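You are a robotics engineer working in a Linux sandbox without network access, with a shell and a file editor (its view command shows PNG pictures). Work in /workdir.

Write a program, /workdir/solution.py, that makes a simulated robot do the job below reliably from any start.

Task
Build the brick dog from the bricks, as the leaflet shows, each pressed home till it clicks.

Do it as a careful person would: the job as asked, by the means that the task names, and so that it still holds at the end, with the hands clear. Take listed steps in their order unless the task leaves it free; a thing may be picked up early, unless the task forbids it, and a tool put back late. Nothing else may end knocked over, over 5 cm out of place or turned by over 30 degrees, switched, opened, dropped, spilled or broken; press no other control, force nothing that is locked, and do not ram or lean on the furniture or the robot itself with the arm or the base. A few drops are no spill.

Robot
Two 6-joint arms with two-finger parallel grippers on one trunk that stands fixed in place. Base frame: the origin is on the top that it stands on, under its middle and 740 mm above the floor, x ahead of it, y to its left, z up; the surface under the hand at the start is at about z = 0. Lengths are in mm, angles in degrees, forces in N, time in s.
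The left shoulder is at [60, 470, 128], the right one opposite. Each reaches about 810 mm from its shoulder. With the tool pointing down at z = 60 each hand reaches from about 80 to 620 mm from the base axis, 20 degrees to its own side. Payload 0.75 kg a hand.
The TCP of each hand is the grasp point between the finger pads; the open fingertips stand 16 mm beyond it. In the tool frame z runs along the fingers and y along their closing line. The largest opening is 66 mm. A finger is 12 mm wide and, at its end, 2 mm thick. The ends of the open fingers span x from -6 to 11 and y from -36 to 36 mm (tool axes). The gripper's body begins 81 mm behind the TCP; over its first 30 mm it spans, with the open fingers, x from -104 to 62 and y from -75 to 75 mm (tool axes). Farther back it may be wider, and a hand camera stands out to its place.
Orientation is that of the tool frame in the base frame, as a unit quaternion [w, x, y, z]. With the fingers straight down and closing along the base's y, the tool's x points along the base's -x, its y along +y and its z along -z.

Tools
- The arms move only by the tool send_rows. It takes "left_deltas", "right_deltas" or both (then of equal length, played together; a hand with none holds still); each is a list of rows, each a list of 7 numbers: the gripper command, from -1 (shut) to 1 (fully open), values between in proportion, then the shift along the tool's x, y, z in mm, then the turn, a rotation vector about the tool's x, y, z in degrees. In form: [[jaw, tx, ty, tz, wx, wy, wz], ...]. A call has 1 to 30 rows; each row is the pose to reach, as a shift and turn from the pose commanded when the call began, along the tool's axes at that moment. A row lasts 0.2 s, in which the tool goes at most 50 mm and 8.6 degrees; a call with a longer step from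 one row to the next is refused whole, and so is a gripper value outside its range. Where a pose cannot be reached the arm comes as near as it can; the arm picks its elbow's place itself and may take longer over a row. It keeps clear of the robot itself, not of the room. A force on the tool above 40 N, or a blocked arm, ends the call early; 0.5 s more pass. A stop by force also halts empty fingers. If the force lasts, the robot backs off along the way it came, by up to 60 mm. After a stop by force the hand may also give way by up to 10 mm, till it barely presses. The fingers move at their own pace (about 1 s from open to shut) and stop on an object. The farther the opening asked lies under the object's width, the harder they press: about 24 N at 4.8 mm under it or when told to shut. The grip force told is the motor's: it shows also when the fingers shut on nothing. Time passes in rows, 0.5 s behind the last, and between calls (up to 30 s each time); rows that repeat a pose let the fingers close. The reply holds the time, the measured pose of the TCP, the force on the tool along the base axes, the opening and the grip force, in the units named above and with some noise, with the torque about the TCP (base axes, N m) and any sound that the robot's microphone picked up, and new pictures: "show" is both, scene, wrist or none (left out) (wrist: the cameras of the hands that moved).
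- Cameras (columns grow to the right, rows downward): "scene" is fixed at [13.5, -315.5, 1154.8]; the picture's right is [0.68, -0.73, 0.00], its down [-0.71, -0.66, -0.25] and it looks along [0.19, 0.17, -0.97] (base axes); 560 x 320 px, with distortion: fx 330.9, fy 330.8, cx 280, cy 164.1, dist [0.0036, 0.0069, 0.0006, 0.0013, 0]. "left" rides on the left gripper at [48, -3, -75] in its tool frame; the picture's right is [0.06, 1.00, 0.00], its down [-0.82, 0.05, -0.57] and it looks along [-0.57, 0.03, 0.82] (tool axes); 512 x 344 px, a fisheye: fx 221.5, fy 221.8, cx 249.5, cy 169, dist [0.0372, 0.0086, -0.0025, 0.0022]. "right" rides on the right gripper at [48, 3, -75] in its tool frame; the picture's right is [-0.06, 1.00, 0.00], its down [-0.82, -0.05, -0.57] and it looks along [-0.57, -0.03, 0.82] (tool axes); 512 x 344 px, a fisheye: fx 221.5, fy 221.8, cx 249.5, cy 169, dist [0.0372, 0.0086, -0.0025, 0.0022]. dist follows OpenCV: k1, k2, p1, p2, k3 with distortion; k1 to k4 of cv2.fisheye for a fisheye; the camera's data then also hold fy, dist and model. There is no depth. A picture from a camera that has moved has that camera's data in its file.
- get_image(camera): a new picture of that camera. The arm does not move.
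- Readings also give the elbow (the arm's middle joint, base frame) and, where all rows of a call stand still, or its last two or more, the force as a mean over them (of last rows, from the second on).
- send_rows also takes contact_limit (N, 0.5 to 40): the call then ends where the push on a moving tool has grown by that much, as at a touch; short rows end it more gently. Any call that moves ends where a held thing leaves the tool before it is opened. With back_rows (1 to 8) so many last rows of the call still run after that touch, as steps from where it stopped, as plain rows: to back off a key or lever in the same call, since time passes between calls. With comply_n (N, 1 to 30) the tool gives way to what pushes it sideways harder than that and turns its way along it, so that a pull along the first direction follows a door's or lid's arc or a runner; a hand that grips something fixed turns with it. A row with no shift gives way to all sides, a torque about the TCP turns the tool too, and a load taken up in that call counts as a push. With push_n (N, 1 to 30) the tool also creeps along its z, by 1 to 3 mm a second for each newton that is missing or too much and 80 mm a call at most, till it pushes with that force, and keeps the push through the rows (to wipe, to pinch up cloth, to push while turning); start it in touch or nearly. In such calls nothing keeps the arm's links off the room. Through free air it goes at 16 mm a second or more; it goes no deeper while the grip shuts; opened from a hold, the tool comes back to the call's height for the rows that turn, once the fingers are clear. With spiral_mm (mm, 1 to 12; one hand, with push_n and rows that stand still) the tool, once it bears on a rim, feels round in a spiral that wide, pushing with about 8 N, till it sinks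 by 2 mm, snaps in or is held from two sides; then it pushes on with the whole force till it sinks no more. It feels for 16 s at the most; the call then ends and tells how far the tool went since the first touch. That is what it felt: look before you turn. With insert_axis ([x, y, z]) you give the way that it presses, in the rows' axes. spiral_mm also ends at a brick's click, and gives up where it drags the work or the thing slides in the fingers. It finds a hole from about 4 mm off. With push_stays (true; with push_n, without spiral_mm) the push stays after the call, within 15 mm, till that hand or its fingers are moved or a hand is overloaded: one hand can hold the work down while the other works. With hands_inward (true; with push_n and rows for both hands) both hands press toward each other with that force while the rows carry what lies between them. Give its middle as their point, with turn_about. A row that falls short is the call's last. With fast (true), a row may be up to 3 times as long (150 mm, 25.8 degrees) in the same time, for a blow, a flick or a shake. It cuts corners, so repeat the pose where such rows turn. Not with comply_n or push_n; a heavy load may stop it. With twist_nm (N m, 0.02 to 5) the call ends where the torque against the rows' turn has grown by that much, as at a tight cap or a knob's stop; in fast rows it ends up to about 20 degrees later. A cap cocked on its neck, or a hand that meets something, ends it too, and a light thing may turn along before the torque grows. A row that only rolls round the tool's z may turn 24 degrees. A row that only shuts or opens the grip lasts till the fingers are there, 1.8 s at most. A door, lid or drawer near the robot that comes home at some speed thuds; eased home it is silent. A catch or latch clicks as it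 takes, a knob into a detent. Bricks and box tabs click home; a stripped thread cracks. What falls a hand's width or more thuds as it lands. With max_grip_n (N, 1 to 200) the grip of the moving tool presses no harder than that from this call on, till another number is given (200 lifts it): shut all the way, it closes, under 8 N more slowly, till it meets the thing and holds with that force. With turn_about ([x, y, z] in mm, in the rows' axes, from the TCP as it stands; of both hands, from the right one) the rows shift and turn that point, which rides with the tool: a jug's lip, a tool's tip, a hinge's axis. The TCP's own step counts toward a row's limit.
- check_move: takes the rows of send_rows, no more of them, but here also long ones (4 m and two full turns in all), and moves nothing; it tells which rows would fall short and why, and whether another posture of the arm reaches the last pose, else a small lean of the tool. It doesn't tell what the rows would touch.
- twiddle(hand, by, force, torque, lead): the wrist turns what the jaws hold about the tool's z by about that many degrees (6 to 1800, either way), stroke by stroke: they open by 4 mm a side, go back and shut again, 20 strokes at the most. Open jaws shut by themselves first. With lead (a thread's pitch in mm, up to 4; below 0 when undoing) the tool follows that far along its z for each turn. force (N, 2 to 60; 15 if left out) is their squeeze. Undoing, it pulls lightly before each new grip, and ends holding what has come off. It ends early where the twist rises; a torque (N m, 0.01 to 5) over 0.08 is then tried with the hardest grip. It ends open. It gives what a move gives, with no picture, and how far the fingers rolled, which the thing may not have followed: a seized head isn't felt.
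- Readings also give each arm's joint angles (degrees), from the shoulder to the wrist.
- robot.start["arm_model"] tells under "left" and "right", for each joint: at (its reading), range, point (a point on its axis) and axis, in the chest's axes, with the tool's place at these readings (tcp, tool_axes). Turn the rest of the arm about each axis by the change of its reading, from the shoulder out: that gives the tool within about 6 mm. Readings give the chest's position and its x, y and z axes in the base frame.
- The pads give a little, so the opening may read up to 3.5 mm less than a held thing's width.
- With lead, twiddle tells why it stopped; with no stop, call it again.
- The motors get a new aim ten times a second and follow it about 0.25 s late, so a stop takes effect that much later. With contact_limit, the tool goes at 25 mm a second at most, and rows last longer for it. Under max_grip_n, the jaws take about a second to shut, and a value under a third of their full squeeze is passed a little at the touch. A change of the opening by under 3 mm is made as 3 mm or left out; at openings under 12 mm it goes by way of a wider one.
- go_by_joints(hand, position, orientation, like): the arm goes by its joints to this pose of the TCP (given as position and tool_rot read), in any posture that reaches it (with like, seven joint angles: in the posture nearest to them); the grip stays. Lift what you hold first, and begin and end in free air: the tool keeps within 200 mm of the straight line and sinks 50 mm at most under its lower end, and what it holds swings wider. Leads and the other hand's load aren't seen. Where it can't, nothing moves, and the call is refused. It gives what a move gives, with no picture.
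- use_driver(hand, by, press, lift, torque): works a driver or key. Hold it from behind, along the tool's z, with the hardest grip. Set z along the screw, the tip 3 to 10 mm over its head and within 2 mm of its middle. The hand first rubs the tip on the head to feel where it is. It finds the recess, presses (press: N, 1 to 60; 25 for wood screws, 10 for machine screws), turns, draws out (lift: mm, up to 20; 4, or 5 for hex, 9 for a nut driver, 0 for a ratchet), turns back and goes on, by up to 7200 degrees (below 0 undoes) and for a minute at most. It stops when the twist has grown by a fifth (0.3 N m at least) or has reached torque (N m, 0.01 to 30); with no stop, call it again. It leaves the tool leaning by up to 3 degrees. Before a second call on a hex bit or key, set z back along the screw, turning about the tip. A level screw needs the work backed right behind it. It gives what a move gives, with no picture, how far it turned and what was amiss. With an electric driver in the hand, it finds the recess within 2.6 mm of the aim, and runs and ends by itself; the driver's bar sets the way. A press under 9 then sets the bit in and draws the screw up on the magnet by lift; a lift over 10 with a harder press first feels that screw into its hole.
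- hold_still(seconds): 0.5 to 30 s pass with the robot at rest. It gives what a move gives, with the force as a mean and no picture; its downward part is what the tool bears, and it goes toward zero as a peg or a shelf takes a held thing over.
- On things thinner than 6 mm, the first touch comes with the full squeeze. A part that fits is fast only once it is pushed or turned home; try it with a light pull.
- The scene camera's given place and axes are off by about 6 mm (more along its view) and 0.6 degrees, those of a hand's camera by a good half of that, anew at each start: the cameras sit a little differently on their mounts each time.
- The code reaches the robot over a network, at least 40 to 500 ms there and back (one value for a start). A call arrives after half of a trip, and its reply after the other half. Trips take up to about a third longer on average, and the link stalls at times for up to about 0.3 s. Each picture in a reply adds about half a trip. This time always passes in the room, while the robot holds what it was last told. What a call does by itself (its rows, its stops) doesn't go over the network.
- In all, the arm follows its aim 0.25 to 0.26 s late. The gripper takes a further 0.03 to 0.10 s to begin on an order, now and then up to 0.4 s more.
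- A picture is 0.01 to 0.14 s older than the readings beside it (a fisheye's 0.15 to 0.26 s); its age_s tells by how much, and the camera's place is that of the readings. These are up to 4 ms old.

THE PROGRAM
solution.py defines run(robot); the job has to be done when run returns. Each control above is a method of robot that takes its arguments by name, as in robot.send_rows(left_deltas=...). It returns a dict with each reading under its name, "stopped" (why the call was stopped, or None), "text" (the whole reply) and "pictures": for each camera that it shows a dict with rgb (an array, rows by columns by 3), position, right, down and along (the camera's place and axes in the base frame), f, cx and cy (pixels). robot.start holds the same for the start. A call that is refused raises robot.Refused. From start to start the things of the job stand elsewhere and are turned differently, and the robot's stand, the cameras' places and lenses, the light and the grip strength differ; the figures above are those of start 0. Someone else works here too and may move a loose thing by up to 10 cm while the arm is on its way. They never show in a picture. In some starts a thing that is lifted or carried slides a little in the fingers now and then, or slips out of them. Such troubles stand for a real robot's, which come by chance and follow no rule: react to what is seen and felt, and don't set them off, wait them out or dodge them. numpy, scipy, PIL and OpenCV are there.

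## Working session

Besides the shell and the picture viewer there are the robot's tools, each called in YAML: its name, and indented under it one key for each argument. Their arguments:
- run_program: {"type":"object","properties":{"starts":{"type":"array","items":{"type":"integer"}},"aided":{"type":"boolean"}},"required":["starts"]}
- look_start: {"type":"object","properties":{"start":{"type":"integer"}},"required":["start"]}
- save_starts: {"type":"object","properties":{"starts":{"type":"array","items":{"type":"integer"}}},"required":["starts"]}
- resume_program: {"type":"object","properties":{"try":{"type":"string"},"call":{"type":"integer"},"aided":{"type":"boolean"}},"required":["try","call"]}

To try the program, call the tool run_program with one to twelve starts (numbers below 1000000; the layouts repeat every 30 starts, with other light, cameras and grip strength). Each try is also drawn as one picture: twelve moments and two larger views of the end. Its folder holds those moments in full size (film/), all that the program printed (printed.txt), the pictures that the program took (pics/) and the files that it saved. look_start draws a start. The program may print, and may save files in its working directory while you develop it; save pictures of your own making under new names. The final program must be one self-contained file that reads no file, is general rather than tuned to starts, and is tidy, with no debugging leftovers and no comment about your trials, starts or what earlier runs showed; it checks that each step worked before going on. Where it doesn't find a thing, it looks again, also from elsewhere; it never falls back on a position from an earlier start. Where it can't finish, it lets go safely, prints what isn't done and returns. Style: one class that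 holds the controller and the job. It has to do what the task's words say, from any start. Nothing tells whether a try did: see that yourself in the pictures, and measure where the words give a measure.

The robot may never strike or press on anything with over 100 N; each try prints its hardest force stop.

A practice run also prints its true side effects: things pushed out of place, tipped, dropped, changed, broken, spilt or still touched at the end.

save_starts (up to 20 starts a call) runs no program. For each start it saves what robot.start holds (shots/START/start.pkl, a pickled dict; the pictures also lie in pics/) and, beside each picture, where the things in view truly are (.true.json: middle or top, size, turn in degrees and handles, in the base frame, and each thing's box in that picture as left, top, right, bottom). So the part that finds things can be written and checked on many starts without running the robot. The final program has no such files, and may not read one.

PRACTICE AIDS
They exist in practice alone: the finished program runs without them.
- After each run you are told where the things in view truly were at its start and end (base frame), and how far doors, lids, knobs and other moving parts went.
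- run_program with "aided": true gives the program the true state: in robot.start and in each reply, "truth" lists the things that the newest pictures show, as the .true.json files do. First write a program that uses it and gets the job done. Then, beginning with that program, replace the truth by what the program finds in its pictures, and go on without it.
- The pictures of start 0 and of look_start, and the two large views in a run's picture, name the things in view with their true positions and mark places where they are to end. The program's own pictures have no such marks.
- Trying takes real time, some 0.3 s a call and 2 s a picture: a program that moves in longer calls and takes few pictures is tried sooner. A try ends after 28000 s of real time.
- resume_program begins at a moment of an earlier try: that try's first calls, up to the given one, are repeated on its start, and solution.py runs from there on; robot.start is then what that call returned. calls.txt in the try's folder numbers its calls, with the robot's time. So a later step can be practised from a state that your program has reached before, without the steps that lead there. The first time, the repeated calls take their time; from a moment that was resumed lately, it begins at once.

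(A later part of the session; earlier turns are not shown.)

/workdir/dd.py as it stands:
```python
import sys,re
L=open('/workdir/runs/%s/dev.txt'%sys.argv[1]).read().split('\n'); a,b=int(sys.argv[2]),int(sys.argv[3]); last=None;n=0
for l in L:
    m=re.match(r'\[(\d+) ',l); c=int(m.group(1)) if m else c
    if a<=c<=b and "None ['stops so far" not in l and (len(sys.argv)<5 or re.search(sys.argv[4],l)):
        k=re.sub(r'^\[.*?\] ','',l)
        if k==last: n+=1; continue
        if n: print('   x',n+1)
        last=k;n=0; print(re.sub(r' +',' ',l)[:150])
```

run_program:
  starts: [114,115,116,117,118,119,120,121,122,123,124,125]

```text
start 114: the program ran to its end; ended at 1654 s after 704 calls; force stops 1, the hardest at 40 N; side effects: none; picture: runs/048_start114/film.png
truly, at the start (base frame, mm): green base plate middle [221.0, -82.0, 5.0], turned -172.0 degrees; white two-by-four brick middle [370.0, 111.0, 12.0], turned -111.0 degrees; white two-by-four brick middle [155.0, -316.0, 12.0], turned 39.0 degrees; red round brick middle [201.0, 30.0, 12.0], turned -88.0 degrees; orange two-by-two brick middle [313.0, -282.0, 12.0], turned -62.0 degrees; orange two-by-two brick middle [339.0, -218.0, 12.0], turned -179.0 degrees; white two-by-eight brick middle [109.0, 78.0, 12.0], turned 106.0 degrees; orange two-by-two brick middle [440.0, -341.0, 12.0], turned -95.0 degrees; black two-by-three brick middle [336.0, 20.0, 12.0], turned -23.0 degrees; orange two-by-three brick middle [415.0, -36.0, 12.0], turned 95.0 degrees; orange two-by-two sloped brick middle [240.0, 243.0, 12.0], turned -59.0 degrees; blue two-by-three building plate middle [142.0, -222.0, 5.0], turned 37.0 degrees; white one-by-two brick middle [405.0, 183.0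, 12.0], turned 129.0 degrees; white two-by-four brick middle [398.0, -128.0, 12.0], turned -154.0 degrees; orange two-by-four brick middle [267.0, 36.0, 12.0], turned -77.0 degrees; black round plate middle [388.0, -244.0, 5.0], turned 88.0 degrees
truly, at the end (base frame, mm): green base plate middle [185.0, -107.0, 5.0], turned -174.0 degrees; white two-by-four brick middle [217.0, -103.0, 101.0], turned -174.0 degrees; white two-by-four brick middle [122.0, -114.0, 18.0], turned 96.0 degrees; red round brick middle [265.0, -98.0, 18.0], turned -174.0 degrees; orange two-by-two brick middle [122.0, -114.0, 37.0], turned 6.0 degrees; orange two-by-two brick middle [122.0, -114.0, 76.0], turned -174.0 degrees; white two-by-eight brick middle [169.0, -109.0, 57.0], turned 6.0 degrees; orange two-by-two brick middle [217.0, -104.0, 37.0], turned 6.0 degrees; black two-by-three brick middle [161.0, -109.0, 76.0], turned 6.0 degrees; orange two-by-three brick middle [209.0, -104.0, 76.0], turned 6.0 degrees; orange two-by-two sloped brick middle [122.0, -114.0, 95.0], turned 6.0 degrees; blue two-by-three building plate middle [209.0, -104.0, 89.0], turned 6.0 degrees; white one-by-two brick middle [114.0, -114.0, 114.0], turned 96.0 degrees; white two-by-four brick middle [217.0, -104.0, 18.0], turned -84.0 degrees; orange two-by-four brick middle [201.0, -105.0, 121.0], turned -84.0 degrees; black round plate middle [233.0, -101.0, 114.0], turned 6.0 degrees
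The dog is built, and every piece has clicked home.
parts 18 joints 18 clicks 20 unheard [] t 1654.0 cpu 129

start 115: the program ran to its end; ended at 1284 s after 535 calls; force stops 1, the hardest at 40 N; side effects: none; picture: runs/048_start115/film.png
truly, at the start (base frame, mm): green base plate middle [259.0, 8.0, 5.0], turned -92.0 degrees; white two-by-four brick middle [240.0, 189.0, 12.0], turned 46.0 degrees; white two-by-four brick middle [384.0, -145.0, 12.0], turned 146.0 degrees; red round brick middle [336.0, -239.0, 12.0], turned 103.0 degrees; orange two-by-two brick middle [312.0, -301.0, 12.0], turned -147.0 degrees; orange two-by-two brick middle [497.0, -265.0, 12.0], turned -100.0 degrees; white two-by-eight brick middle [312.0, 257.0, 12.0], turned -82.0 degrees; orange two-by-two brick middle [52.0, -207.0, 12.0], turned 153.0 degrees; black two-by-three brick middle [360.0, 34.0, 12.0], turned 81.0 degrees; orange two-by-three brick middle [210.0, 421.0, 12.0], turned 87.0 degrees; orange two-by-two sloped brick middle [367.0, 125.0, 12.0], turned 105.0 degrees; blue two-by-three building plate middle [39.0, -93.0, 5.0], turned 110.0 degrees; white one-by-two brick middle [420.0, 205.0, 12.0], turned 80.0 degrees; white two-by-four brick middle [406.0, -49.0, 12.0], turned 48.0 degrees; orange two-by-four brick middle [524.0, 319.0, 12.0], turned 140.0 degrees; black round plate middle [440.0, -240.0, 5.0], turned 17.0 degrees
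truly, at the end (base frame, mm): green base plate middle [255.0, 5.0, 5.0], turned -90.0 degrees; white two-by-four brick middle [255.0, 37.0, 18.0], turned -180.0 degrees; white two-by-four brick middle [255.0, 37.0, 101.0], turned -90.0 degrees; red round brick middle [255.0, 85.0, 18.0], turned -180.0 degrees; orange two-by-two brick middle [256.0, -59.0, 37.0], turned -180.0 degrees; orange two-by-two brick middle [256.0, 21.0, 140.0], turned -90.0 degrees; white two-by-eight brick middle [255.0, -11.0, 57.0], turned -90.0 degrees; orange two-by-two brick middle [256.0, -59.0, 76.0], turned -180.0 degrees; black two-by-three brick middle [256.0, -19.0, 76.0], turned 90.0 degrees; orange two-by-three brick middle [255.0, 29.0, 76.0], turned 90.0 degrees; orange two-by-two sloped brick middle [256.0, -59.0, 95.0], turned 90.0 degrees; blue two-by-three building plate middle [255.0, 29.0, 89.0], turned -90.0 degrees; white one-by-two brick middle [256.0, -67.0, 114.0], turned 0.0 degrees; white two-by-four brick middle [256.0, -59.0, 18.0], turned 0.0 degrees; orange two-by-four brick middle [255.0, 21.0, 121.0], turned 0.0 degrees; black round plate middle [255.0, 53.0, 114.0], turned 90.0 degrees
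The dog is built, and every piece has clicked home.
parts 18 joints 18 clicks 20 unheard [] t 1284.0 cpu 94

start 116: the program ran to its end; ended at 1392 s after 630 calls; force stops 0; side effects: none; picture: runs/048_start116/film.png
truly, at the start (base frame, mm): green base plate middle [394.0, -81.0, 5.0], turned 61.0 degrees; white two-by-four brick middle [196.0, -351.0, 12.0], turned 39.0 degrees; white two-by-four brick middle [147.0, -152.0, 12.0], turned 81.0 degrees; red round brick middle [245.0, -110.0, 12.0], turned 45.0 degrees; orange two-by-two brick middle [363.0, -386.0, 12.0], turned -29.0 degrees; orange two-by-two brick middle [330.0, -288.0, 12.0], turned -45.0 degrees; white two-by-eight brick middle [155.0, -3.0, 12.0], turned 172.0 degrees; orange two-by-two brick middle [254.0, -445.0, 12.0], turned -28.0 degrees; black two-by-three brick middle [166.0, 165.0, 12.0], turned 47.0 degrees; orange two-by-three brick middle [351.0, 64.0, 12.0], turned -168.0 degrees; orange two-by-two sloped brick middle [154.0, 63.0, 12.0], turned -144.0 degrees; blue two-by-three building plate middle [428.0, -414.0, 5.0], turned -89.0 degrees; white one-by-two brick middle [459.0, 179.0, 12.0], turned 53.0 degrees; white two-by-four brick middle [392.0, -298.0, 12.0], turned -102.0 degrees; orange two-by-four brick middle [72.0, 277.0, 12.0], turned -27.0 degrees; black round plate middle [288.0, -378.0, 5.0], turned 112.0 degrees
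truly, at the end (base frame, mm): green base plate middle [383.0, -91.0, 5.0], turned 62.0 degrees; white two-by-four brick middle [398.0, -63.0, 101.0], turned 62.0 degrees; white two-by-four brick middle [353.0, -147.0, 18.0], turned -28.0 degrees; red round brick middle [421.0, -20.0, 18.0], turned 62.0 degrees; orange two-by-two brick middle [398.0, -63.0, 37.0], turned -28.0 degrees; orange two-by-two brick middle [353.0, -147.0, 37.0], turned -118.0 degrees; white two-by-eight brick middle [376.0, -105.0, 57.0], turned -118.0 degrees; orange two-by-two brick middle [353.0, -147.0, 76.0], turned 62.0 degrees; black two-by-three brick middle [372.0, -112.0, 76.0], turned 62.0 degrees; orange two-by-three brick middle [394.0, -70.0, 76.0], turned -118.0 degrees; orange two-by-two sloped brick middle [353.0, -147.0, 95.0], turned 62.0 degrees; blue two-by-three building plate middle [394.0, -70.0, 89.0], turned -118.0 degrees; white one-by-two brick middle [349.0, -154.0, 114.0], turned -28.0 degrees; white two-by-four brick middle [398.0, -63.0, 18.0], turned 152.0 degrees; orange two-by-four brick middle [391.0, -77.0, 121.0], turned -28.0 degrees; black round plate middle [406.0, -49.0, 114.0], turned 152.0 degrees
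The dog is built, and every piece has clicked home.
parts 18 joints 18 clicks 19 unheard [] t 1391.8 cpu 93

start 117: the program ran to its end; ended at 1519 s after 637 calls; force stops 0; side effects: none; picture: runs/048_start117/film.png
truly, at the start (base frame, mm): green base plate middle [338.0, -159.0, 5.0], turned -90.0 degrees; white two-by-four brick middle [269.0, -518.0, 12.0], turned -100.0 degrees; white two-by-four brick middle [244.0, -432.0, 12.0], turned 168.0 degrees; red round brick middle [343.0, -352.0, 12.0], turned -155.0 degrees; orange two-by-two brick middle [444.0, -101.0, 12.0], turned -166.0 degrees; orange two-by-two brick middle [458.0, -163.0, 12.0], turned -133.0 degrees; white two-by-eight brick middle [340.0, 4.0, 12.0], turned -4.0 degrees; orange two-by-two brick middle [264.0, -371.0, 12.0], turned 51.0 degrees; black two-by-three brick middle [153.0, -168.0, 12.0], turned 80.0 degrees; orange two-by-three brick middle [251.0, 110.0, 12.0], turned -11.0 degrees; orange two-by-two sloped brick middle [336.0, 162.0, 12.0], turned 24.0 degrees; blue two-by-three building plate middle [406.0, -330.0, 5.0], turned -14.0 degrees; white one-by-two brick middle [323.0, 284.0, 12.0], turned -172.0 degrees; white two-by-four brick middle [443.0, -527.0, 12.0], turned -25.0 degrees; orange two-by-four brick middle [253.0, 214.0, 12.0], turned -93.0 degrees; black round plate middle [223.0, -186.0, 5.0], turned -69.0 degrees
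truly, at the end (base frame, mm): green base plate middle [327.0, -180.0, 5.0], turned -88.0 degrees; white two-by-four brick middle [330.0, -244.0, 18.0], turned 2.0 degrees; white two-by-four brick middle [326.0, -149.0, 18.0], turned -178.0 degrees; red round brick middle [324.0, -101.0, 18.0], turned -88.0 degrees; orange two-by-two brick middle [329.0, -244.0, 76.0], turned -88.0 degrees; orange two-by-two brick middle [330.0, -244.0, 37.0], turned -178.0 degrees; white two-by-eight brick middle [328.0, -197.0, 57.0], turned 92.0 degrees; orange two-by-two brick middle [326.0, -149.0, 37.0], turned 92.0 degrees; black two-by-three brick middle [328.0, -204.0, 76.0], turned 92.0 degrees; orange two-by-three brick middle [326.0, -157.0, 76.0], turned -88.0 degrees; orange two-by-two sloped brick middle [329.0, -244.0, 95.0], turned 92.0 degrees; blue two-by-three building plate middle [326.0, -157.0, 89.0], turned 92.0 degrees; white one-by-two brick middle [330.0, -252.0, 114.0], turned -178.0 degrees; white two-by-four brick middle [325.0, -149.0, 101.0], turned 92.0 degrees; orange two-by-four brick middle [326.0, -165.0, 121.0], turned -178.0 degrees; black round plate middle [325.0, -133.0, 114.0], turned -178.0 degrees
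The dog is built, and every piece has clicked home.
parts 18 joints 18 clicks 20 unheard [] t 1518.9 cpu 92

start 118: the program ran to its end; ended at 1449 s after 581 calls; force stops 0; side effects: none; picture: runs/048_start118/film.png
truly, at the start (base frame, mm): green base plate middle [334.0, -134.0, 5.0], turned 90.0 degrees; white two-by-four brick middle [82.0, -621.0, 12.0], turned 169.0 degrees; white two-by-four brick middle [408.0, -536.0, 12.0], turned -88.0 degrees; red round brick middle [367.0, -462.0, 12.0], turned -9.0 degrees; orange two-by-two brick middle [451.0, -262.0, 12.0], turned 108.0 degrees; orange two-by-two brick middle [243.0, -460.0, 12.0], turned 103.0 degrees; white two-by-eight brick middle [224.0, -358.0, 12.0], turned 10.0 degrees; orange two-by-two brick middle [483.0, -327.0, 12.0], turned -166.0 degrees; black two-by-three brick middle [528.0, 47.0, 12.0], turned 150.0 degrees; orange two-by-three brick middle [340.0, -280.0, 12.0], turned -150.0 degrees; orange two-by-two sloped brick middle [494.0, 137.0, 12.0], turned 90.0 degrees; blue two-by-three building plate middle [304.0, -559.0, 5.0], turned 147.0 degrees; white one-by-two brick middle [121.0, 57.0, 12.0], turned 123.0 degrees; white two-by-four brick middle [503.0, -518.0, 12.0], turned -84.0 degrees; orange two-by-four brick middle [464.0, -191.0, 12.0], turned 35.0 degrees; black round plate middle [277.0, -672.0, 5.0], turned -27.0 degrees
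truly, at the end (base frame, mm): green base plate middle [330.0, -135.0, 5.0], turned 91.0 degrees; white two-by-four brick middle [330.0, -103.0, 101.0], turned -89.0 degrees; white two-by-four brick middle [331.0, -199.0, 18.0], turned 1.0 degrees; red round brick middle [329.0, -55.0, 18.0], turned 91.0 degrees; orange two-by-two brick middle [331.0, -199.0, 37.0], turned 1.0 degrees; orange two-by-two brick middle [330.0, -103.0, 37.0], turned -179.0 degrees; white two-by-eight brick middle [330.0, -151.0, 57.0], turned 91.0 degrees; orange two-by-two brick middle [330.0, -119.0, 140.0], turned 1.0 degrees; black two-by-three brick middle [330.0, -159.0, 76.0], turned -89.0 degrees; orange two-by-three brick middle [330.0, -111.0, 76.0], turned -89.0 degrees; orange two-by-two sloped brick middle [331.0, -199.0, 95.0], turned 91.0 degrees; blue two-by-three building plate middle [330.0, -111.0, 89.0], turned -89.0 degrees; white one-by-two brick middle [331.0, -207.0, 114.0], turned -179.0 degrees; white two-by-four brick middle [330.0, -103.0, 18.0], turned 1.0 degrees; orange two-by-four brick middle [330.0, -119.0, 121.0], turned 1.0 degrees; black round plate middle [329.0, -87.0, 114.0], turned 91.0 degrees
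The dog is built, and every piece has clicked home.
parts 18 joints 18 clicks 18 unheard [] t 1448.5 cpu 85

start 119: the program ran to its end; ended at 1503 s after 624 calls; force stops 0; side effects: none; picture: runs/048_start119/film.png
truly, at the start (base frame, mm): green base plate middle [301.0, -123.0, 5.0], turned -88.0 degrees; white two-by-four brick middle [208.0, -206.0, 12.0], turned -87.0 degrees; white two-by-four brick middle [441.0, -252.0, 12.0], turned 64.0 degrees; red round brick middle [168.0, -382.0, 12.0], turned -85.0 degrees; orange two-by-two brick middle [398.0, -133.0, 12.0], turned 142.0 degrees; orange two-by-two brick middle [118.0, -218.0, 12.0], turned 94.0 degrees; white two-by-eight brick middle [354.0, 238.0, 12.0], turned -73.0 degrees; orange two-by-two brick middle [176.0, -283.0, 12.0], turned 96.0 degrees; black two-by-three brick middle [408.0, 99.0, 12.0], turned 19.0 degrees; orange two-by-three brick middle [416.0, 11.0, 12.0], turned -19.0 degrees; orange two-by-two sloped brick middle [89.0, 147.0, 12.0], turned -28.0 degrees; blue two-by-three building plate middle [243.0, -286.0, 5.0], turned -50.0 degrees; white one-by-two brick middle [169.0, 136.0, 12.0], turned -118.0 degrees; white two-by-four brick middle [233.0, -527.0, 12.0], turned 120.0 degrees; orange two-by-four brick middle [127.0, -22.0, 12.0], turned -147.0 degrees; black round plate middle [537.0, -518.0, 5.0], turned -159.0 degrees
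truly, at the end (base frame, mm): green base plate middle [289.0, -122.0, 5.0], turned -87.0 degrees; white two-by-four brick middle [292.0, -186.0, 18.0], turned -177.0 degrees; white two-by-four brick middle [287.0, -90.0, 18.0], turned 3.0 degrees; red round brick middle [285.0, -42.0, 18.0], turned 3.0 degrees; orange two-by-two brick middle [292.0, -186.0, 37.0], turned -177.0 degrees; orange two-by-two brick middle [287.0, -90.0, 37.0], turned 3.0 degrees; white two-by-eight brick middle [290.0, -138.0, 57.0], turned -87.0 degrees; orange two-by-two brick middle [292.0, -186.0, 76.0], turned 93.0 degrees; black two-by-three brick middle [290.0, -146.0, 76.0], turned -87.0 degrees; orange two-by-three brick middle [288.0, -98.0, 76.0], turned -87.0 degrees; orange two-by-two sloped brick middle [292.0, -186.0, 95.0], turned 93.0 degrees; blue two-by-three building plate middle [288.0, -98.0, 89.0], turned -87.0 degrees; white one-by-two brick middle [292.0, -194.0, 114.0], turned -177.0 degrees; white two-by-four brick middle [287.0, -90.0, 101.0], turned -87.0 degrees; orange two-by-four brick middle [288.0, -106.0, 121.0], turned -177.0 degrees; black round plate middle [287.0, -74.0, 114.0], turned -87.0 degrees
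The dog is built, and every piece has clicked home.
parts 18 joints 18 clicks 18 unheard [] t 1502.5 cpu 97

start 120: the program ran to its end; ended at 1474 s after 658 calls; force stops 0; side effects: none; picture: runs/048_start120/film.png
truly, at the start (base frame, mm): green base plate middle [302.0, -206.0, 5.0], turned 89.0 degrees; white two-by-four brick middle [417.0, -166.0, 12.0], turned 79.0 degrees; white two-by-four brick middle [180.0, -271.0, 12.0], turned 28.0 degrees; red round brick middle [248.0, -575.0, 12.0], turned -33.0 degrees; orange two-by-two brick middle [161.0, -353.0, 12.0], turned -154.0 degrees; orange two-by-two brick middle [300.0, -418.0, 12.0], turned 51.0 degrees; white two-by-eight brick middle [100.0, -116.0, 12.0], turned 19.0 degrees; orange two-by-two brick middle [314.0, -638.0, 12.0], turned -177.0 degrees; black two-by-three brick middle [162.0, 131.0, 12.0], turned 53.0 degrees; orange two-by-three brick middle [327.0, -61.0, 12.0], turned 41.0 degrees; orange two-by-two sloped brick middle [240.0, 117.0, 12.0], turned 65.0 degrees; blue two-by-three building plate middle [389.0, -401.0, 5.0], turned -170.0 degrees; white one-by-two brick middle [303.0, 122.0, 12.0], turned -92.0 degrees; white two-by-four brick middle [423.0, -288.0, 12.0], turned -121.0 degrees; orange two-by-four brick middle [282.0, 270.0, 12.0], turned 83.0 degrees; black round plate middle [178.0, -500.0, 5.0], turned 95.0 degrees
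truly, at the end (base frame, mm): green base plate middle [289.0, -211.0, 5.0], turned 90.0 degrees; white two-by-four brick middle [289.0, -179.0, 101.0], turned 90.0 degrees; white two-by-four brick middle [289.0, -179.0, 18.0], turned 0.0 degrees; red round brick middle [289.0, -131.0, 18.0], turned 90.0 degrees; orange two-by-two brick middle [288.0, -275.0, 76.0], turned -90.0 degrees; orange two-by-two brick middle [288.0, -275.0, 37.0], turned 0.0 degrees; white two-by-eight brick middle [289.0, -227.0, 57.0], turned 90.0 degrees; orange two-by-two brick middle [289.0, -179.0, 37.0], turned 90.0 degrees; black two-by-three brick middle [288.0, -235.0, 76.0], turned 90.0 degrees; orange two-by-three brick middle [289.0, -187.0, 76.0], turned 90.0 degrees; orange two-by-two sloped brick middle [288.0, -275.0, 95.0], turned 90.0 degrees; blue two-by-three building plate middle [289.0, -187.0, 89.0], turned -90.0 degrees; white one-by-two brick middle [288.0, -283.0, 114.0], turned 180.0 degrees; white two-by-four brick middle [288.0, -275.0, 18.0], turned 180.0 degrees; orange two-by-four brick middle [289.0, -195.0, 121.0], turned 0.0 degrees; black round plate middle [289.0, -163.0, 114.0], turned 180.0 degrees
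The dog is built, and every piece has clicked home.
parts 18 joints 18 clicks 20 unheard [] t 1473.9 cpu 96

start 121: the program ran to its end; ended at 1443 s after 611 calls; force stops 0; side effects: none; picture: runs/048_start121/film.png
truly, at the start (base frame, mm): green base plate middle [322.0, -6.0, 5.0], turned -93.0 degrees; white two-by-four brick middle [179.0, -53.0, 12.0], turned -53.0 degrees; white two-by-four brick middle [424.0, -215.0, 12.0], turned 106.0 degrees; red round brick middle [326.0, -209.0, 12.0], turned -128.0 degrees; orange two-by-two brick middle [258.0, -372.0, 12.0], turned -96.0 degrees; orange two-by-two brick middle [181.0, -171.0, 12.0], turned 37.0 degrees; white two-by-eight brick middle [492.0, 328.0, 12.0], turned -110.0 degrees; orange two-by-two brick middle [115.0, -186.0, 12.0], turned 105.0 degrees; black two-by-three brick middle [443.0, -87.0, 12.0], turned -13.0 degrees; orange two-by-three brick middle [331.0, 231.0, 12.0], turned 55.0 degrees; orange two-by-two sloped brick middle [242.0, 160.0, 12.0], turned -127.0 degrees; blue two-by-three building plate middle [99.0, -268.0, 5.0], turned 138.0 degrees; white one-by-two brick middle [364.0, 306.0, 12.0], turned 171.0 degrees; white two-by-four brick middle [230.0, -469.0, 12.0], turned 177.0 degrees; orange two-by-four brick middle [193.0, 300.0, 12.0], turned -77.0 degrees; black round plate middle [419.0, -414.0, 5.0], turned -66.0 degrees
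truly, at the end (base frame, mm): green base plate middle [314.0, -8.0, 5.0], turned -92.0 degrees; white two-by-four brick middle [316.0, 56.0, 18.0], turned -2.0 degrees; white two-by-four brick middle [313.0, -40.0, 18.0], turned -2.0 degrees; red round brick middle [311.0, -88.0, 18.0], turned -92.0 degrees; orange two-by-two brick middle [314.0, -24.0, 140.0], turned -2.0 degrees; orange two-by-two brick middle [316.0, 56.0, 76.0], turned 88.0 degrees; white two-by-eight brick middle [315.0, 8.0, 57.0], turned -92.0 degrees; orange two-by-two brick middle [313.0, -40.0, 37.0], turned 88.0 degrees; black two-by-three brick middle [315.0, 16.0, 76.0], turned 88.0 degrees; orange two-by-three brick middle [313.0, -32.0, 76.0], turned 88.0 degrees; orange two-by-two sloped brick middle [316.0, 56.0, 95.0], turned -92.0 degrees; blue two-by-three building plate middle [313.0, -32.0, 89.0], turned 88.0 degrees; white one-by-two brick middle [317.0, 64.0, 114.0], turned 178.0 degrees; white two-by-four brick middle [313.0, -40.0, 101.0], turned -92.0 degrees; orange two-by-four brick middle [314.0, -24.0, 121.0], turned 178.0 degrees; black round plate middle [313.0, -56.0, 114.0], turned -2.0 degrees
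The dog is built, and every piece has clicked home.
parts 18 joints 18 clicks 18 unheard [] t 1442.9 cpu 89

start 122: the program ran to its end; ended at 889 s after 273 calls; force stops 0; side effects: beagle is still touched; picture: runs/048_start122/film.png
truly, at the start (base frame, mm): green base plate middle [243.0, 126.0, 5.0], turned 97.0 degrees; white two-by-four brick middle [305.0, -319.0, 12.0], turned -86.0 degrees; white two-by-four brick middle [156.0, -15.0, 12.0], turned 177.0 degrees; red round brick middle [63.0, -276.0, 12.0], turned -39.0 degrees; orange two-by-two brick middle [272.0, -192.0, 12.0], turned -58.0 degrees; orange two-by-two brick middle [139.0, -218.0, 12.0], turned 119.0 degrees; white two-by-eight brick middle [438.0, 118.0, 12.0], turned -151.0 degrees; orange two-by-two brick middle [355.0, -403.0, 12.0], turned -140.0 degrees; black two-by-three brick middle [208.0, 370.0, 12.0], turned -42.0 degrees; orange two-by-three brick middle [343.0, -203.0, 12.0], turned -144.0 degrees; orange two-by-two sloped brick middle [335.0, 286.0, 12.0], turned -35.0 degrees; blue two-by-three building plate middle [547.0, -436.0, 5.0], turned -83.0 degrees; white one-by-two brick middle [356.0, 217.0, 12.0], turned -42.0 degrees; white two-by-four brick middle [374.0, -49.0, 12.0], turned -31.0 degrees; orange two-by-four brick middle [456.0, 23.0, 12.0], turned -11.0 degrees; black round plate middle [210.0, -345.0, 5.0], turned -60.0 degrees
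truly, at the end (base frame, mm): green base plate middle [271.0, 386.0, 205.0], turned 91.0 degrees; white two-by-four brick middle [129.0, 2.0, 12.0], turned -89.0 degrees; white two-by-four brick middle [270.0, 449.0, 218.0], turned -179.0 degrees; red round brick middle [63.0, -276.0, 12.0], turned -39.0 degrees; orange two-by-two brick middle [272.0, -192.0, 12.0], turned -58.0 degrees; orange two-by-two brick middle [139.0, -218.0, 12.0], turned 119.0 degrees; white two-by-eight brick middle [438.0, 118.0, 12.0], turned -151.0 degrees; orange two-by-two brick middle [355.0, -403.0, 12.0], turned -140.0 degrees; black two-by-three brick middle [208.0, 370.0, 12.0], turned -42.0 degrees; orange two-by-three brick middle [343.0, -203.0, 12.0], turned -144.0 degrees; orange two-by-two sloped brick middle [335.0, 286.0, 12.0], turned -35.0 degrees; blue two-by-three building plate middle [547.0, -436.0, 5.0], turned -83.0 degrees; white one-by-two brick middle [356.0, 217.0, 12.0], turned -42.0 degrees; white two-by-four brick middle [374.0, -49.0, 12.0], turned -31.0 degrees; orange two-by-four brick middle [456.0, 23.0, 12.0], turned -11.0 degrees; black round plate middle [210.0, -345.0, 5.0], turned -60.0 degrees
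Not finished: a piece is nowhere to be seen. Not on yet: white 2x4, red round, orange 2x2, orange 2x2, white 2x8, orange 2x3, black 2x3, orange 2x2, blue plate, orange slope, white 2x4, white 1x2, orange 2x4, black round, orange 2x2, black slope, black slope.
parts 1 joints 1 clicks 1 unheard [] t 888.9 cpu 115

start 123: the program ran to its end; ended at 1688 s after 707 calls; force stops 1, the hardest at 40 N; side effects: none; picture: runs/048_start123/film.png
truly, at the start (base frame, mm): green base plate middle [68.0, -169.0, 5.0], turned -170.0 degrees; white two-by-four brick middle [319.0, -462.0, 12.0], turned -21.0 degrees; white two-by-four brick middle [278.0, -610.0, 12.0], turned -31.0 degrees; red round brick middle [257.0, -355.0, 12.0], turned -100.0 degrees; orange two-by-two brick middle [224.0, -527.0, 12.0], turned -27.0 degrees; orange two-by-two brick middle [377.0, -570.0, 12.0], turned -113.0 degrees; white two-by-eight brick middle [402.0, -55.0, 12.0], turned 11.0 degrees; orange two-by-two brick middle [298.0, -222.0, 12.0], turned 82.0 degrees; black two-by-three brick middle [365.0, -209.0, 12.0], turned 116.0 degrees; orange two-by-three brick middle [160.0, 40.0, 12.0], turned -62.0 degrees; orange two-by-two sloped brick middle [329.0, 49.0, 12.0], turned -111.0 degrees; blue two-by-three building plate middle [-12.0, -338.0, 5.0], turned 75.0 degrees; white one-by-two brick middle [328.0, -149.0, 12.0], turned -148.0 degrees; white two-by-four brick middle [378.0, -385.0, 12.0], turned 175.0 degrees; orange two-by-four brick middle [413.0, 173.0, 12.0], turned 22.0 degrees; black round plate middle [402.0, -275.0, 5.0], turned 58.0 degrees
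truly, at the end (base frame, mm): green base plate middle [55.0, -180.0, 5.0], turned -170.0 degrees; white two-by-four brick middle [87.0, -175.0, 101.0], turned 10.0 degrees; red round brick middle [134.0, -166.0, 18.0], turned -80.0 degrees; white two-by-eight brick middle [39.0, -183.0, 57.0], turned 10.0 degrees; orange two-by-two brick middle [87.0, -175.0, 37.0], turned 100.0 degrees; black two-by-three brick middle [31.0, -185.0, 76.0], turned 10.0 degrees; orange two-by-two sloped brick middle [-8.0, -192.0, 95.0], turned 10.0 degrees; white one-by-two brick middle [-16.0, -193.0, 114.0], turned 100.0 degrees; white two-by-four brick middle [87.0, -175.0, 18.0], turned -80.0 degrees; orange two-by-four brick middle [71.0, -178.0, 121.0], turned -80.0 degrees; black round plate middle [102.0, -172.0, 114.0], turned 10.0 degrees; orange two-by-two brick middle [71.0, -178.0, 140.0], turned -80.0 degrees; black two-by-two sloped brick middle [65.0, -146.0, 140.0], turned 100.0 degrees; black two-by-two sloped brick middle [76.0, -209.0, 140.0], turned -80.0 degrees; brown dog picture middle [292.0, 440.0, 16.0], turned -90.0 degrees; spotted dog picture middle [219.0, 440.0, 16.0], turned -90.0 degrees
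The dog is built, and every piece has clicked home.
parts 18 joints 18 clicks 19 unheard [] t 1687.6 cpu 94

start 124: the program ran to its end; ended at 2317 s after 1155 calls; force stops 0; side effects: none; picture: runs/048_start124/film.png
truly, at the start (base frame, mm): green base plate middle [186.0, -194.0, 5.0], turned 41.0 degrees; white two-by-four brick middle [441.0, -153.0, 12.0], turned 99.0 degrees; white two-by-four brick middle [356.0, -229.0, 12.0], turned 88.0 degrees; red round brick middle [214.0, -452.0, 12.0], turned 74.0 degrees; orange two-by-two brick middle [116.0, -357.0, 12.0], turned -138.0 degrees; orange two-by-two brick middle [421.0, -227.0, 12.0], turned 16.0 degrees; white two-by-eight brick middle [177.0, 196.0, 12.0], turned -64.0 degrees; orange two-by-two brick middle [217.0, -328.0, 12.0], turned -72.0 degrees; black two-by-three brick middle [372.0, -119.0, 12.0], turned -110.0 degrees; orange two-by-three brick middle [425.0, 113.0, 12.0], turned -48.0 degrees; orange two-by-two sloped brick middle [273.0, 260.0, 12.0], turned 170.0 degrees; blue two-by-three building plate middle [316.0, -375.0, 5.0], turned -116.0 degrees; white one-by-two brick middle [252.0, 61.0, 12.0], turned -158.0 degrees; white two-by-four brick middle [461.0, -404.0, 12.0], turned 157.0 degrees; orange two-by-four brick middle [276.0, 345.0, 12.0], turned -174.0 degrees; black round plate middle [393.0, -511.0, 5.0], turned -130.0 degrees
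truly, at the end (base frame, mm): green base plate middle [1.0, -273.0, 5.0], turned 94.0 degrees; white two-by-four brick middle [-1.0, -241.0, 102.0], turned 94.0 degrees; white two-by-four brick middle [-1.0, -241.0, 18.0], turned -176.0 degrees; red round brick middle [-5.0, -193.0, 18.0], turned -176.0 degrees; black two-by-three brick middle [3.0, -297.0, 76.0], turned -86.0 degrees; orange two-by-two sloped brick middle [6.0, -337.0, 95.0], turned 94.0 degrees; white one-by-two brick middle [7.0, -345.0, 114.0], turned -176.0 degrees; white two-by-four brick middle [6.0, -337.0, 18.0], turned 4.0 degrees; orange two-by-four brick middle [0.0, -258.0, 121.0], turned -176.0 degrees; black round plate middle [9.0, -225.0, 114.0], turned -7.0 degrees; orange two-by-two brick middle [441.0, 26.0, 12.0], turned -90.0 degrees; black two-by-two sloped brick middle [268.0, 163.0, 12.0], turned -5.0 degrees; black two-by-two sloped brick middle [352.0, -32.0, 12.0], turned 110.0 degrees; golden dog picture middle [269.0, 430.0, 16.0], turned -90.0 degrees; black dog picture middle [342.0, 430.0, 16.0], turned -90.0 degrees; spotted dog picture middle [269.0, 540.0, 16.0], turned -90.0 degrees
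Not finished: the black round is nowhere to be seen. Not on yet: black round, orange 2x2, black slope, black slope.
parts 14 joints 14 clicks 14 unheard [] t 2316.6 cpu 175

start 125: the program ran to its end; ended at 2065 s after 860 calls; force stops 0; side effects: none; picture: runs/048_start125/film.png
truly, at the start (base frame, mm): green base plate middle [271.0, -93.0, 5.0], turned 22.0 degrees; white two-by-four brick middle [283.0, -384.0, 12.0], turned -158.0 degrees; white two-by-four brick middle [355.0, -214.0, 12.0], turned 16.0 degrees; red round brick middle [437.0, -54.0, 12.0], turned -157.0 degrees; orange two-by-two brick middle [354.0, -317.0, 12.0], turned 9.0 degrees; orange two-by-two brick middle [83.0, -329.0, 12.0], turned -72.0 degrees; white two-by-eight brick middle [286.0, 74.0, 12.0], turned 51.0 degrees; orange two-by-two brick middle [180.0, -316.0, 12.0], turned 100.0 degrees; black two-by-three brick middle [308.0, 191.0, 12.0], turned -36.0 degrees; orange two-by-three brick middle [461.0, 75.0, 12.0], turned 58.0 degrees; orange two-by-two sloped brick middle [195.0, 257.0, 12.0], turned 83.0 degrees; blue two-by-three building plate middle [455.0, -414.0, 5.0], turned 111.0 degrees; white one-by-two brick middle [535.0, 247.0, 12.0], turned -38.0 degrees; white two-by-four brick middle [469.0, -274.0, 12.0], turned -75.0 degrees; orange two-by-four brick middle [110.0, 159.0, 12.0], turned -66.0 degrees; black round plate middle [274.0, -553.0, 5.0], turned 126.0 degrees
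truly, at the end (base frame, mm): green base plate middle [257.0, -113.0, 5.0], turned 23.0 degrees; white two-by-four brick middle [198.0, -139.0, 18.0], turned -67.0 degrees; white two-by-four brick middle [287.0, -101.0, 18.0], turned 113.0 degrees; red round brick middle [331.0, -82.0, 18.0], turned 113.0 degrees; orange two-by-two brick middle [198.0, -139.0, 37.0], turned 23.0 degrees; orange two-by-two brick middle [198.0, -139.0, 76.0], turned -157.0 degrees; white two-by-eight brick middle [243.0, -120.0, 57.0], turned 23.0 degrees; orange two-by-two brick middle [287.0, -101.0, 37.0], turned -157.0 degrees; black two-by-three brick middle [235.0, -123.0, 76.0], turned -157.0 degrees; orange two-by-three brick middle [279.0, -104.0, 76.0], turned 23.0 degrees; orange two-by-two sloped brick middle [198.0, -138.0, 95.0], turned 23.0 degrees; blue two-by-three building plate middle [279.0, -104.0, 89.0], turned -157.0 degrees; white one-by-two brick middle [191.0, -141.0, 114.0], turned 113.0 degrees; white two-by-four brick middle [287.0, -101.0, 101.0], turned -157.0 degrees; orange two-by-four brick middle [272.0, -107.0, 121.0], turned -67.0 degrees; black round plate middle [301.0, -94.0, 114.0], turned 113.0 degrees
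The dog is built, and every piece has clicked home.
parts 18 joints 18 clicks 18 unheard [] t 2064.9 cpu 109
```

```bash
cd /workdir; python dd.py 048_start122 20 75 | cut -c1-230 | head -120
```

```text
[26 74] SURVEYED known 17 unknown 11 foot 534.0
[26 74] plan white 2x4 [158.12 -15.26 -3.86] left cost 0.1/0.0 (0, 0, 0, 0) 
[44 129] lying aside 0.87 above 5.57 [ 0.12 -0.82 5.57 -0.21 -0.2 -0.1 ] F 3.6 n 5 m 0.57 0.52
[47 136] lying aside 0.33 above 5.51 [ 0.22 -0.21 5.51 -0.3 -0.08 0.05] F 2.2 n 1 m 0.55 0.52
[56 144] press 5/1.7 8/1.8 14/2.0 21/2.2 23/2.2 26/2.6 24/6.0 27/6.7 click -0/6.8
[58 152] DONE 0 white 2x4 pushes 0 pops 0 asks 0
[58 152] plan white 2x4 [375.99 -52.9 -32.22] left cost 2.6/1.8 (0, 0, -16, 0) 
[59 156] plan white 2x4 [ 303.74 -322.67 -86.1 ] right cost 3.0/0.4 (180, 0, 8, 0) 
[70 188] UNSEEN dog [('held', 0.61, 341), ('base', 0.05, 1280)]
[70 188] SETBACK the plate is not where it was
[70 188] look at [244.86 127.35] 230
[71 193] look at [244.86 127.38] 230
[72 198] look at [244.87 127.42] 230
```

View /workdir/runs/048_start122/film.png

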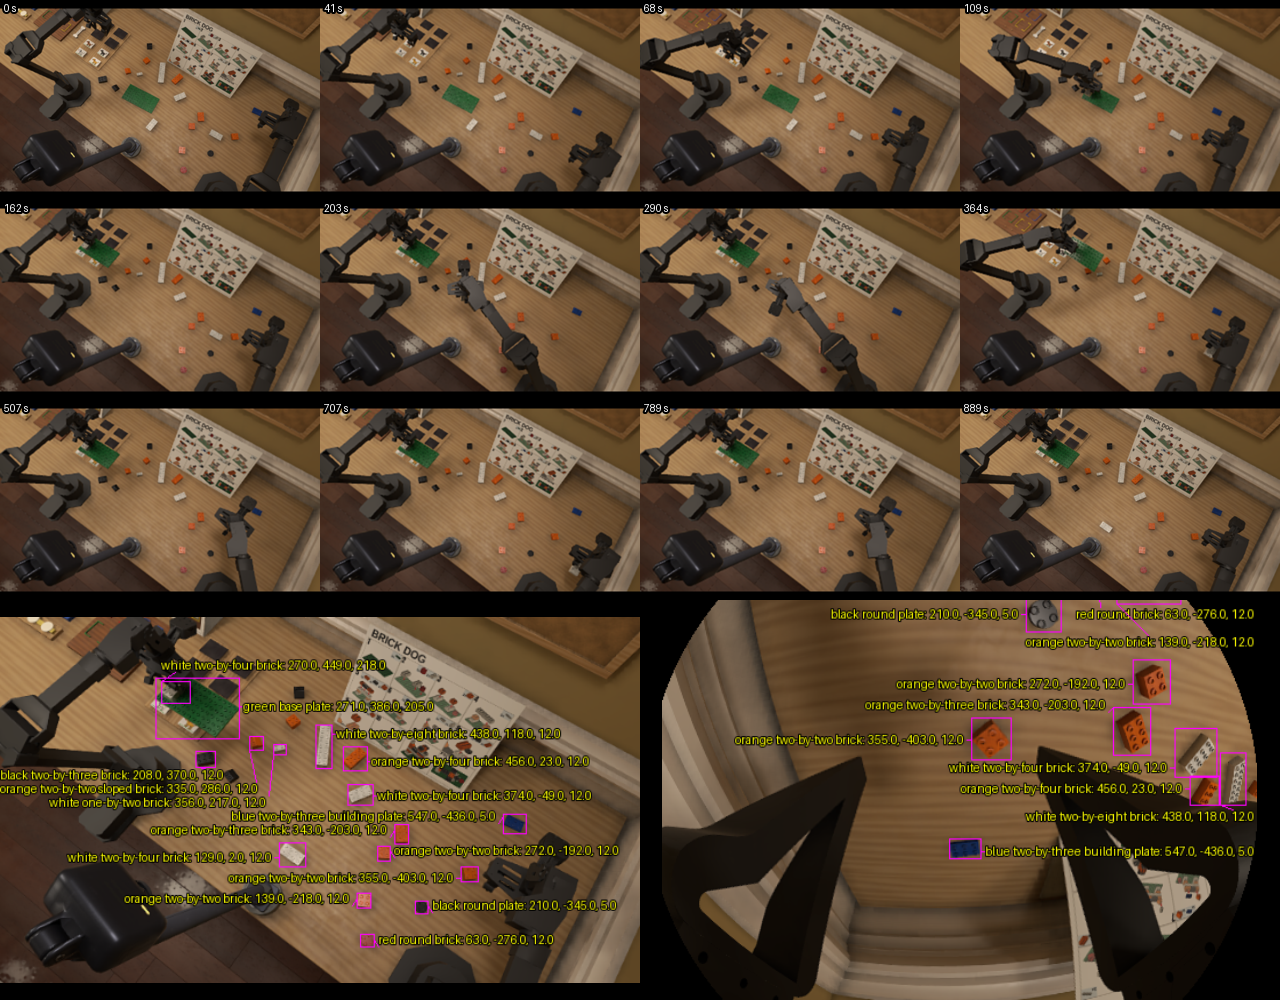

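```bash
cd /workdir; sed -n 52,66p runs/048_start122/calls.txt | cut -c1-250; sed -n 1,118p src/dev_tail.py | cut -c1-200
```

```text
52 140.4 s send_rows
53 141.2 s send_rows
54 142.1 s send_rows
55 142.8 s send_rows
56 144.2 s send_rows
57 150.1 s send_rows
58 152.1 s send_rows
59 156.4 s send_rows
60 162.5 s send_rows
61 163.2 s send_rows
62 167.5 s send_rows
63 169.7 s send_rows
64 171.3 s send_rows
65 174.3 s send_rows
66 178.1 s send_rows

import pickle, time, traceback, base64, zlib
np.set_printoptions(suppress=True, precision=2, linewidth=160)
def brief(r):
    return [l[:230] for l in r['text'].split('\n') if not l.startswith(('left_','right_','chest','t:','truth','right joints','left joints','stops so far'))]
OUT=open('dev.txt','w'); RESUME=None
class Counting:
    def __init__(self,robot): self.r=robot; self.n=0; self.asks=0; self.start=robot.start; self.Refused=robot.Refused
    def __getattr__(self,name):
        def f(**k):
            self.n+=1; self.asks+=name=='check_move'
            return getattr(self.r,name)(**k)
        return f
class Dev(BrickDog):
    def __init__(self, robot):
        self.log=[]; self.hov=[]; self.landings=[]; self.t=0; self.forces=[]; self.snaps={}; robot=Counting(robot); self.robot=robot
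        if RESUME:
            robot.n,d=pickle.loads(zlib.decompress(base64.b64decode(RESUME))); self.__dict__.update(d); self.pictures={}; self.reply={}; self.pushes=d.get('pushes',0); self.unheard=d.get('unheard',[])
        else: super().__init__(robot)
    @property
    def calls(self): return self.robot.n
    def say(self,*a): print('[%d %.0f]'%(self.calls,self.t),*a,file=OUT,flush=True)
    def read(self, reply):
        super().read(reply); self.t=reply['t']; self.reply=reply
        b=brief(reply)
        if self.calls>0 and (b and (b!=['heard: click'] or not any(f.name=='press' for f in traceback.extract_stack()[-7:])) or reply['stopped']): self.say('  reply',b,*([(a.hand,self.tool(a)[:3,3],se
    def listen(self,reply):
        if 'left_position' not in reply and 'heard' in reply.get('text',''): self.say('  SIDE reply',reply['text'][-200:])
        return super().listen(reply)
    def advance(self):
        self.snaps[self.calls]=zlib.compress(pickle.dumps((self.calls,{k:v for k,v in self.__dict__.items() if k not in('robot','log','hov','landings','snaps','pictures','reply')})))
        super().advance()
    def choose_direction(self):
        if not RESUME: super().choose_direction()
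    def is_done(self,number):
        r=super().is_done(number)
        if r: self.say('DONE',number,self.steps[number].kind,'pushes',self.pushes,'pops',self.pops,'asks',self.robot.asks)
        return r
    def look(self, arm):
        if arm.hand not in self.pictures:
            self.pictures[arm.hand]=self.listen(self.robot.get_image(camera=arm.hand))['pictures'][arm.hand]
        p=dict(self.pictures[arm.hand]); v=super().look(arm)
        p['rgb']=cv2.imencode('.png',p['rgb'])[1]
        self.log.append(dict(picture=p,camera=v.camera.copy(),hand=arm.hand,q=arm.q.copy(),tool=self.tool(arm),mount=arm.mount,width=arm.width,t=self.t,call=self.calls,fits=[],
                             held=arm.held and arm.held.kind,grip=getattr(arm,'grip',None),who=[f.name for f in traceback.extract_stack()[-5:-1]],foot=self.foot(),
                             fallen=self.fallen and self.fallen.kind,dog=self.dog and (self.place_of(self.dog),len(self.dog.parts)),truth=self.reply.get('truth')))
        return v
    def measure(self, arm, view, thing, T, slack=None):
        f=super().measure(arm, view, thing, T, slack)
        self.log[-1]['fits'].append((thing.kind,f.match,f.count,f.T,f.uv.astype(np.float32))); return f
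    def update(self, arm, view, thing, fit):
        before=self.state[thing.slots].copy(); ok=super().update(arm, view, thing, fit)
        self.log[-1]['camera']=view.camera.copy()
        if not ok: self.say('  rejected',thing.kind,round(fit.match,2),fit.count,to_twist(inverse(self.place_of(thing))@view.camera@fit.T))
        elif thing is self.dog and np.abs(before-self.state[thing.slots]).max()>5: self.say('  dog moved',before,self.state[thing.slots])
        return ok
    def has_strayed(self,arm,q):
        g=pose_gap(forward(arm.chain,q)[0],arm.reading); r=super().has_strayed(arm,q)
        if np.linalg.norm(g[:3])>12 or np.linalg.norm(g[3:])>2: self.say('  STRAY',r,g,traceback.extract_stack()[-3].name)
        return r
    def report(self,trouble): self.say('SETBACK',trouble)
    def check_grip(self,arm,view):
        g=arm.grip; f=super().check_grip(arm,view); d=to_twist(arm.grip@inverse(g)); d[:3]=arm.grip[:3,3]-g[:3,3]
        self.log[-1]['fits'].append(('held',f.match,f.count,f.T,f.uv.astype(np.float32)))
        if np.abs(d).max()>1.2 or f.match<.45: self.say('  grip %.2f %d'%(f.match,f.count),d)
        return f
    def take_stock(self,arm,site,looseness=1.0):
        l=super().take_stock(arm,site,looseness)
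        if not self.dog_seen: self.say('  UNSEEN dog',[(f[0],round(f[1],2),f[2]) for f in self.log[-1]['fits']])
        if self.landings and self.landings[-1]['call']==self.calls: self.landings[-1].update(shift=self.dog.seen[:2,:2]@l.shift,above=l.above,aside=l.aside,after=self.dog.seen)
        if l.above<9: self.say('  lying aside %.2f above %.2f'%(l.aside,l.above),to_twist(l.gap),'F',arm.push,'n',getattr(self,'tries',0),'m %.2f %.2f'%(self.log[-1]['fits'][0][1],self.log[-1]['fits']
        return l
    def press(self,arm,*a):
        self.forces=[]; z=self.tool(arm)[2,3]; c=self.joints; r=super().press(arm,*a)
        self.say('  press',' '.join('%.0f/%.1f%s'%(f,z-h,s) for f,h,s in self.forces)); return r
    def play(self,arm,path,show=False):
        r=super().play(arm,path,show); self.hov.append((arm.q.copy(),arm.command.copy(),arm.push)); self.forces=self.forces[-40:]+[(arm.push,float(self.tool(arm)[2,3]),''.join(re.findall('heard:(.*)',
    def touch_down(self,arm,target,beside=(0,0)):
        c=self.calls; self.hov=[]; super().touch_down(arm,target,beside); self.tries=self.calls-c-1
        g=self.joints_for(arm,target,arm.q); J=forward(arm.chain,g)[1]
        self.landings.append(dict(call=self.calls,hand=arm.hand,goal=g,J=J,qs=self.hov[:],target=target,tool=self.tool(arm),held=bool(arm.held),seen=self.dog.seen))
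    def plan_pick(self,things,step=None):
        p=super().plan_pick(things,step); T=self.pose_of(p.thing)@p.way.tool
        self.say('plan',p.thing.kind,self.state[p.thing.slots],p.arm.hand,'cost %.1f/%.1f'%(p.cost,p.way.cost),p.way.key,'ASKEW %s'%self.pose_of(p.thing)[2] if p.thing.askew else ''); return p
    def put_down(self,arm,step):
        r=best_release(arm.held.kind,arm.grip,arm.held.width); self.say('put down',arm.held.kind,'' if r.lie is UPRIGHT else ('FLIP',r.lie[2],round(r.cost,1)))
        super().put_down(arm,step); self.say('  at',self.tool(arm)[:3,3])
    def look_at(self,centre,heights,twist=0,arms=None): self.say('look at',centre[:2],round(heights[0])); return super().look_at(centre,heights,twist,arms)
    def survey(self):
        super().survey(); self.say('SURVEYED known',sum(t.known for t in self.loose),'unknown',sum(not t.known for t in self.loose),'foot',np.round(self.foot() or 0))
    def standing(self,arm,step):
        l=super().standing(arm,step); self.say('TOP PRESS',step.number,'standing',l and to_twist(l.gap)); return l
    def spot_fallen(self,view,near,radius):
        G=super().spot_fallen(view,near,radius); g=max(G,key=lambda g:g.score,default=None)
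        if g: self.log[-1]['fits'].append(('FALLEN',g.fit.match,g.fit.count,g.fit.T,g.fit.uv.astype(np.float32)))
        self.say('  fallen?',len(G),*((middle_of(g),g.place[2],round(g.fit.match,2),round(g.score,1)) if g else ())); return G
    def confirm(self,guess):
        g=super().confirm(guess); self.say('CONFIRM',middle_of(guess),middle_of(g),g.place[2],g.leans,'%.1f %.2f'%(g.worth,g.match),'' if g.worth>4 and g.match>.44 else 'NO'); return g
    def is_gone(self,view,thing):
        g=super().is_gone(view,thing)
        if g and thing.known: self.say('  gone',thing.kind,self.state[thing.slots],thing.noticed)
        return g
    def settle(self,arm,target,tolerance,tries=4):
        c=self.calls; r=super().settle(arm,target,tolerance,tries)
        if abs(r)>1.6 or arm.push>15: self.say('  settle %.1f'%r,self.calls-c,pose_gap(target,self.tool(arm)),self.reply[arm.hand+'_wrist_force'],self.reply[arm.hand+'_torque'],arm.lead)
        return r
    def inventory(self):
        return [(t.kind,t.known,self.state[t.slots].round(1).tolist(),round(t.detail,2),{k:round(v,2) for k,v in t.votes.items()}) for t in self.loose]
    def save(self):
        pickle.dump(dict(log=self.log,landings=self.landings,loose=self.inventory(),dog=self.dog and self.state[self.dog.slots]),open('log.pkl','wb'))
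        pickle.dump(self.snaps,open('snaps.pkl','wb'))

def run(robot):
    J=Dev(robot); t0=time.process_time()
    try: J.work()
    except Exception: J.say(traceback.format_exc())
    finally: J.save()
    print('parts',J.dog and len(J.dog.parts)-1,'joints',J.joints,'clicks',J.clicks,'unheard',J.unheard,'t',J.t,'cpu %.0f'%(time.process_time()-t0))
```

```bash
cd /workdir; grep -n "" runs/048_start122/dev.txt | sed -n '/\[56 /,/\[72 /p' | cut -c1-250 | head -40; ls runs/048_start122 runs/048_start122/pics | head -30
```

```text
5:[56 144]   press 5/1.7 8/1.8 14/2.0 21/2.2 23/2.2 26/2.6 24/6.0 27/6.7 click -0/6.8
6:[58 152] DONE 0 white 2x4 pushes 0 pops 0 asks 0
7:[58 152] plan white 2x4 [375.99 -52.9  -32.22] left cost 2.6/1.8 (0, 0, -16, 0) 
8:[59 156] plan white 2x4 [ 303.74 -322.67  -86.1 ] right cost 3.0/0.4 (180, 0, 8, 0) 
9:[70 188]   UNSEEN dog [('held', 0.61, 341), ('base', 0.05, 1280)]
10:[70 188] SETBACK the plate is not where it was
11:[70 188] look at [244.86 127.35] 230
12:[71 193] look at [244.86 127.38] 230
13:[72 198] look at [244.87 127.42] 230
runs/048_start122:
calls.txt
dev.txt
film
film.png
log.pkl
pics
printed.txt
snaps.pkl
solution.py

runs/048_start122/pics:
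000_left.json
000_left.png
000_right.json
000_right.png
000_scene.json
000_scene.png
007_right.json
007_right.png
008_right.json
008_right.png
009_right.json
009_right.png
011_right.json
011_right.png
012_right.json
012_right.png
014_right.json
014_right.png
```

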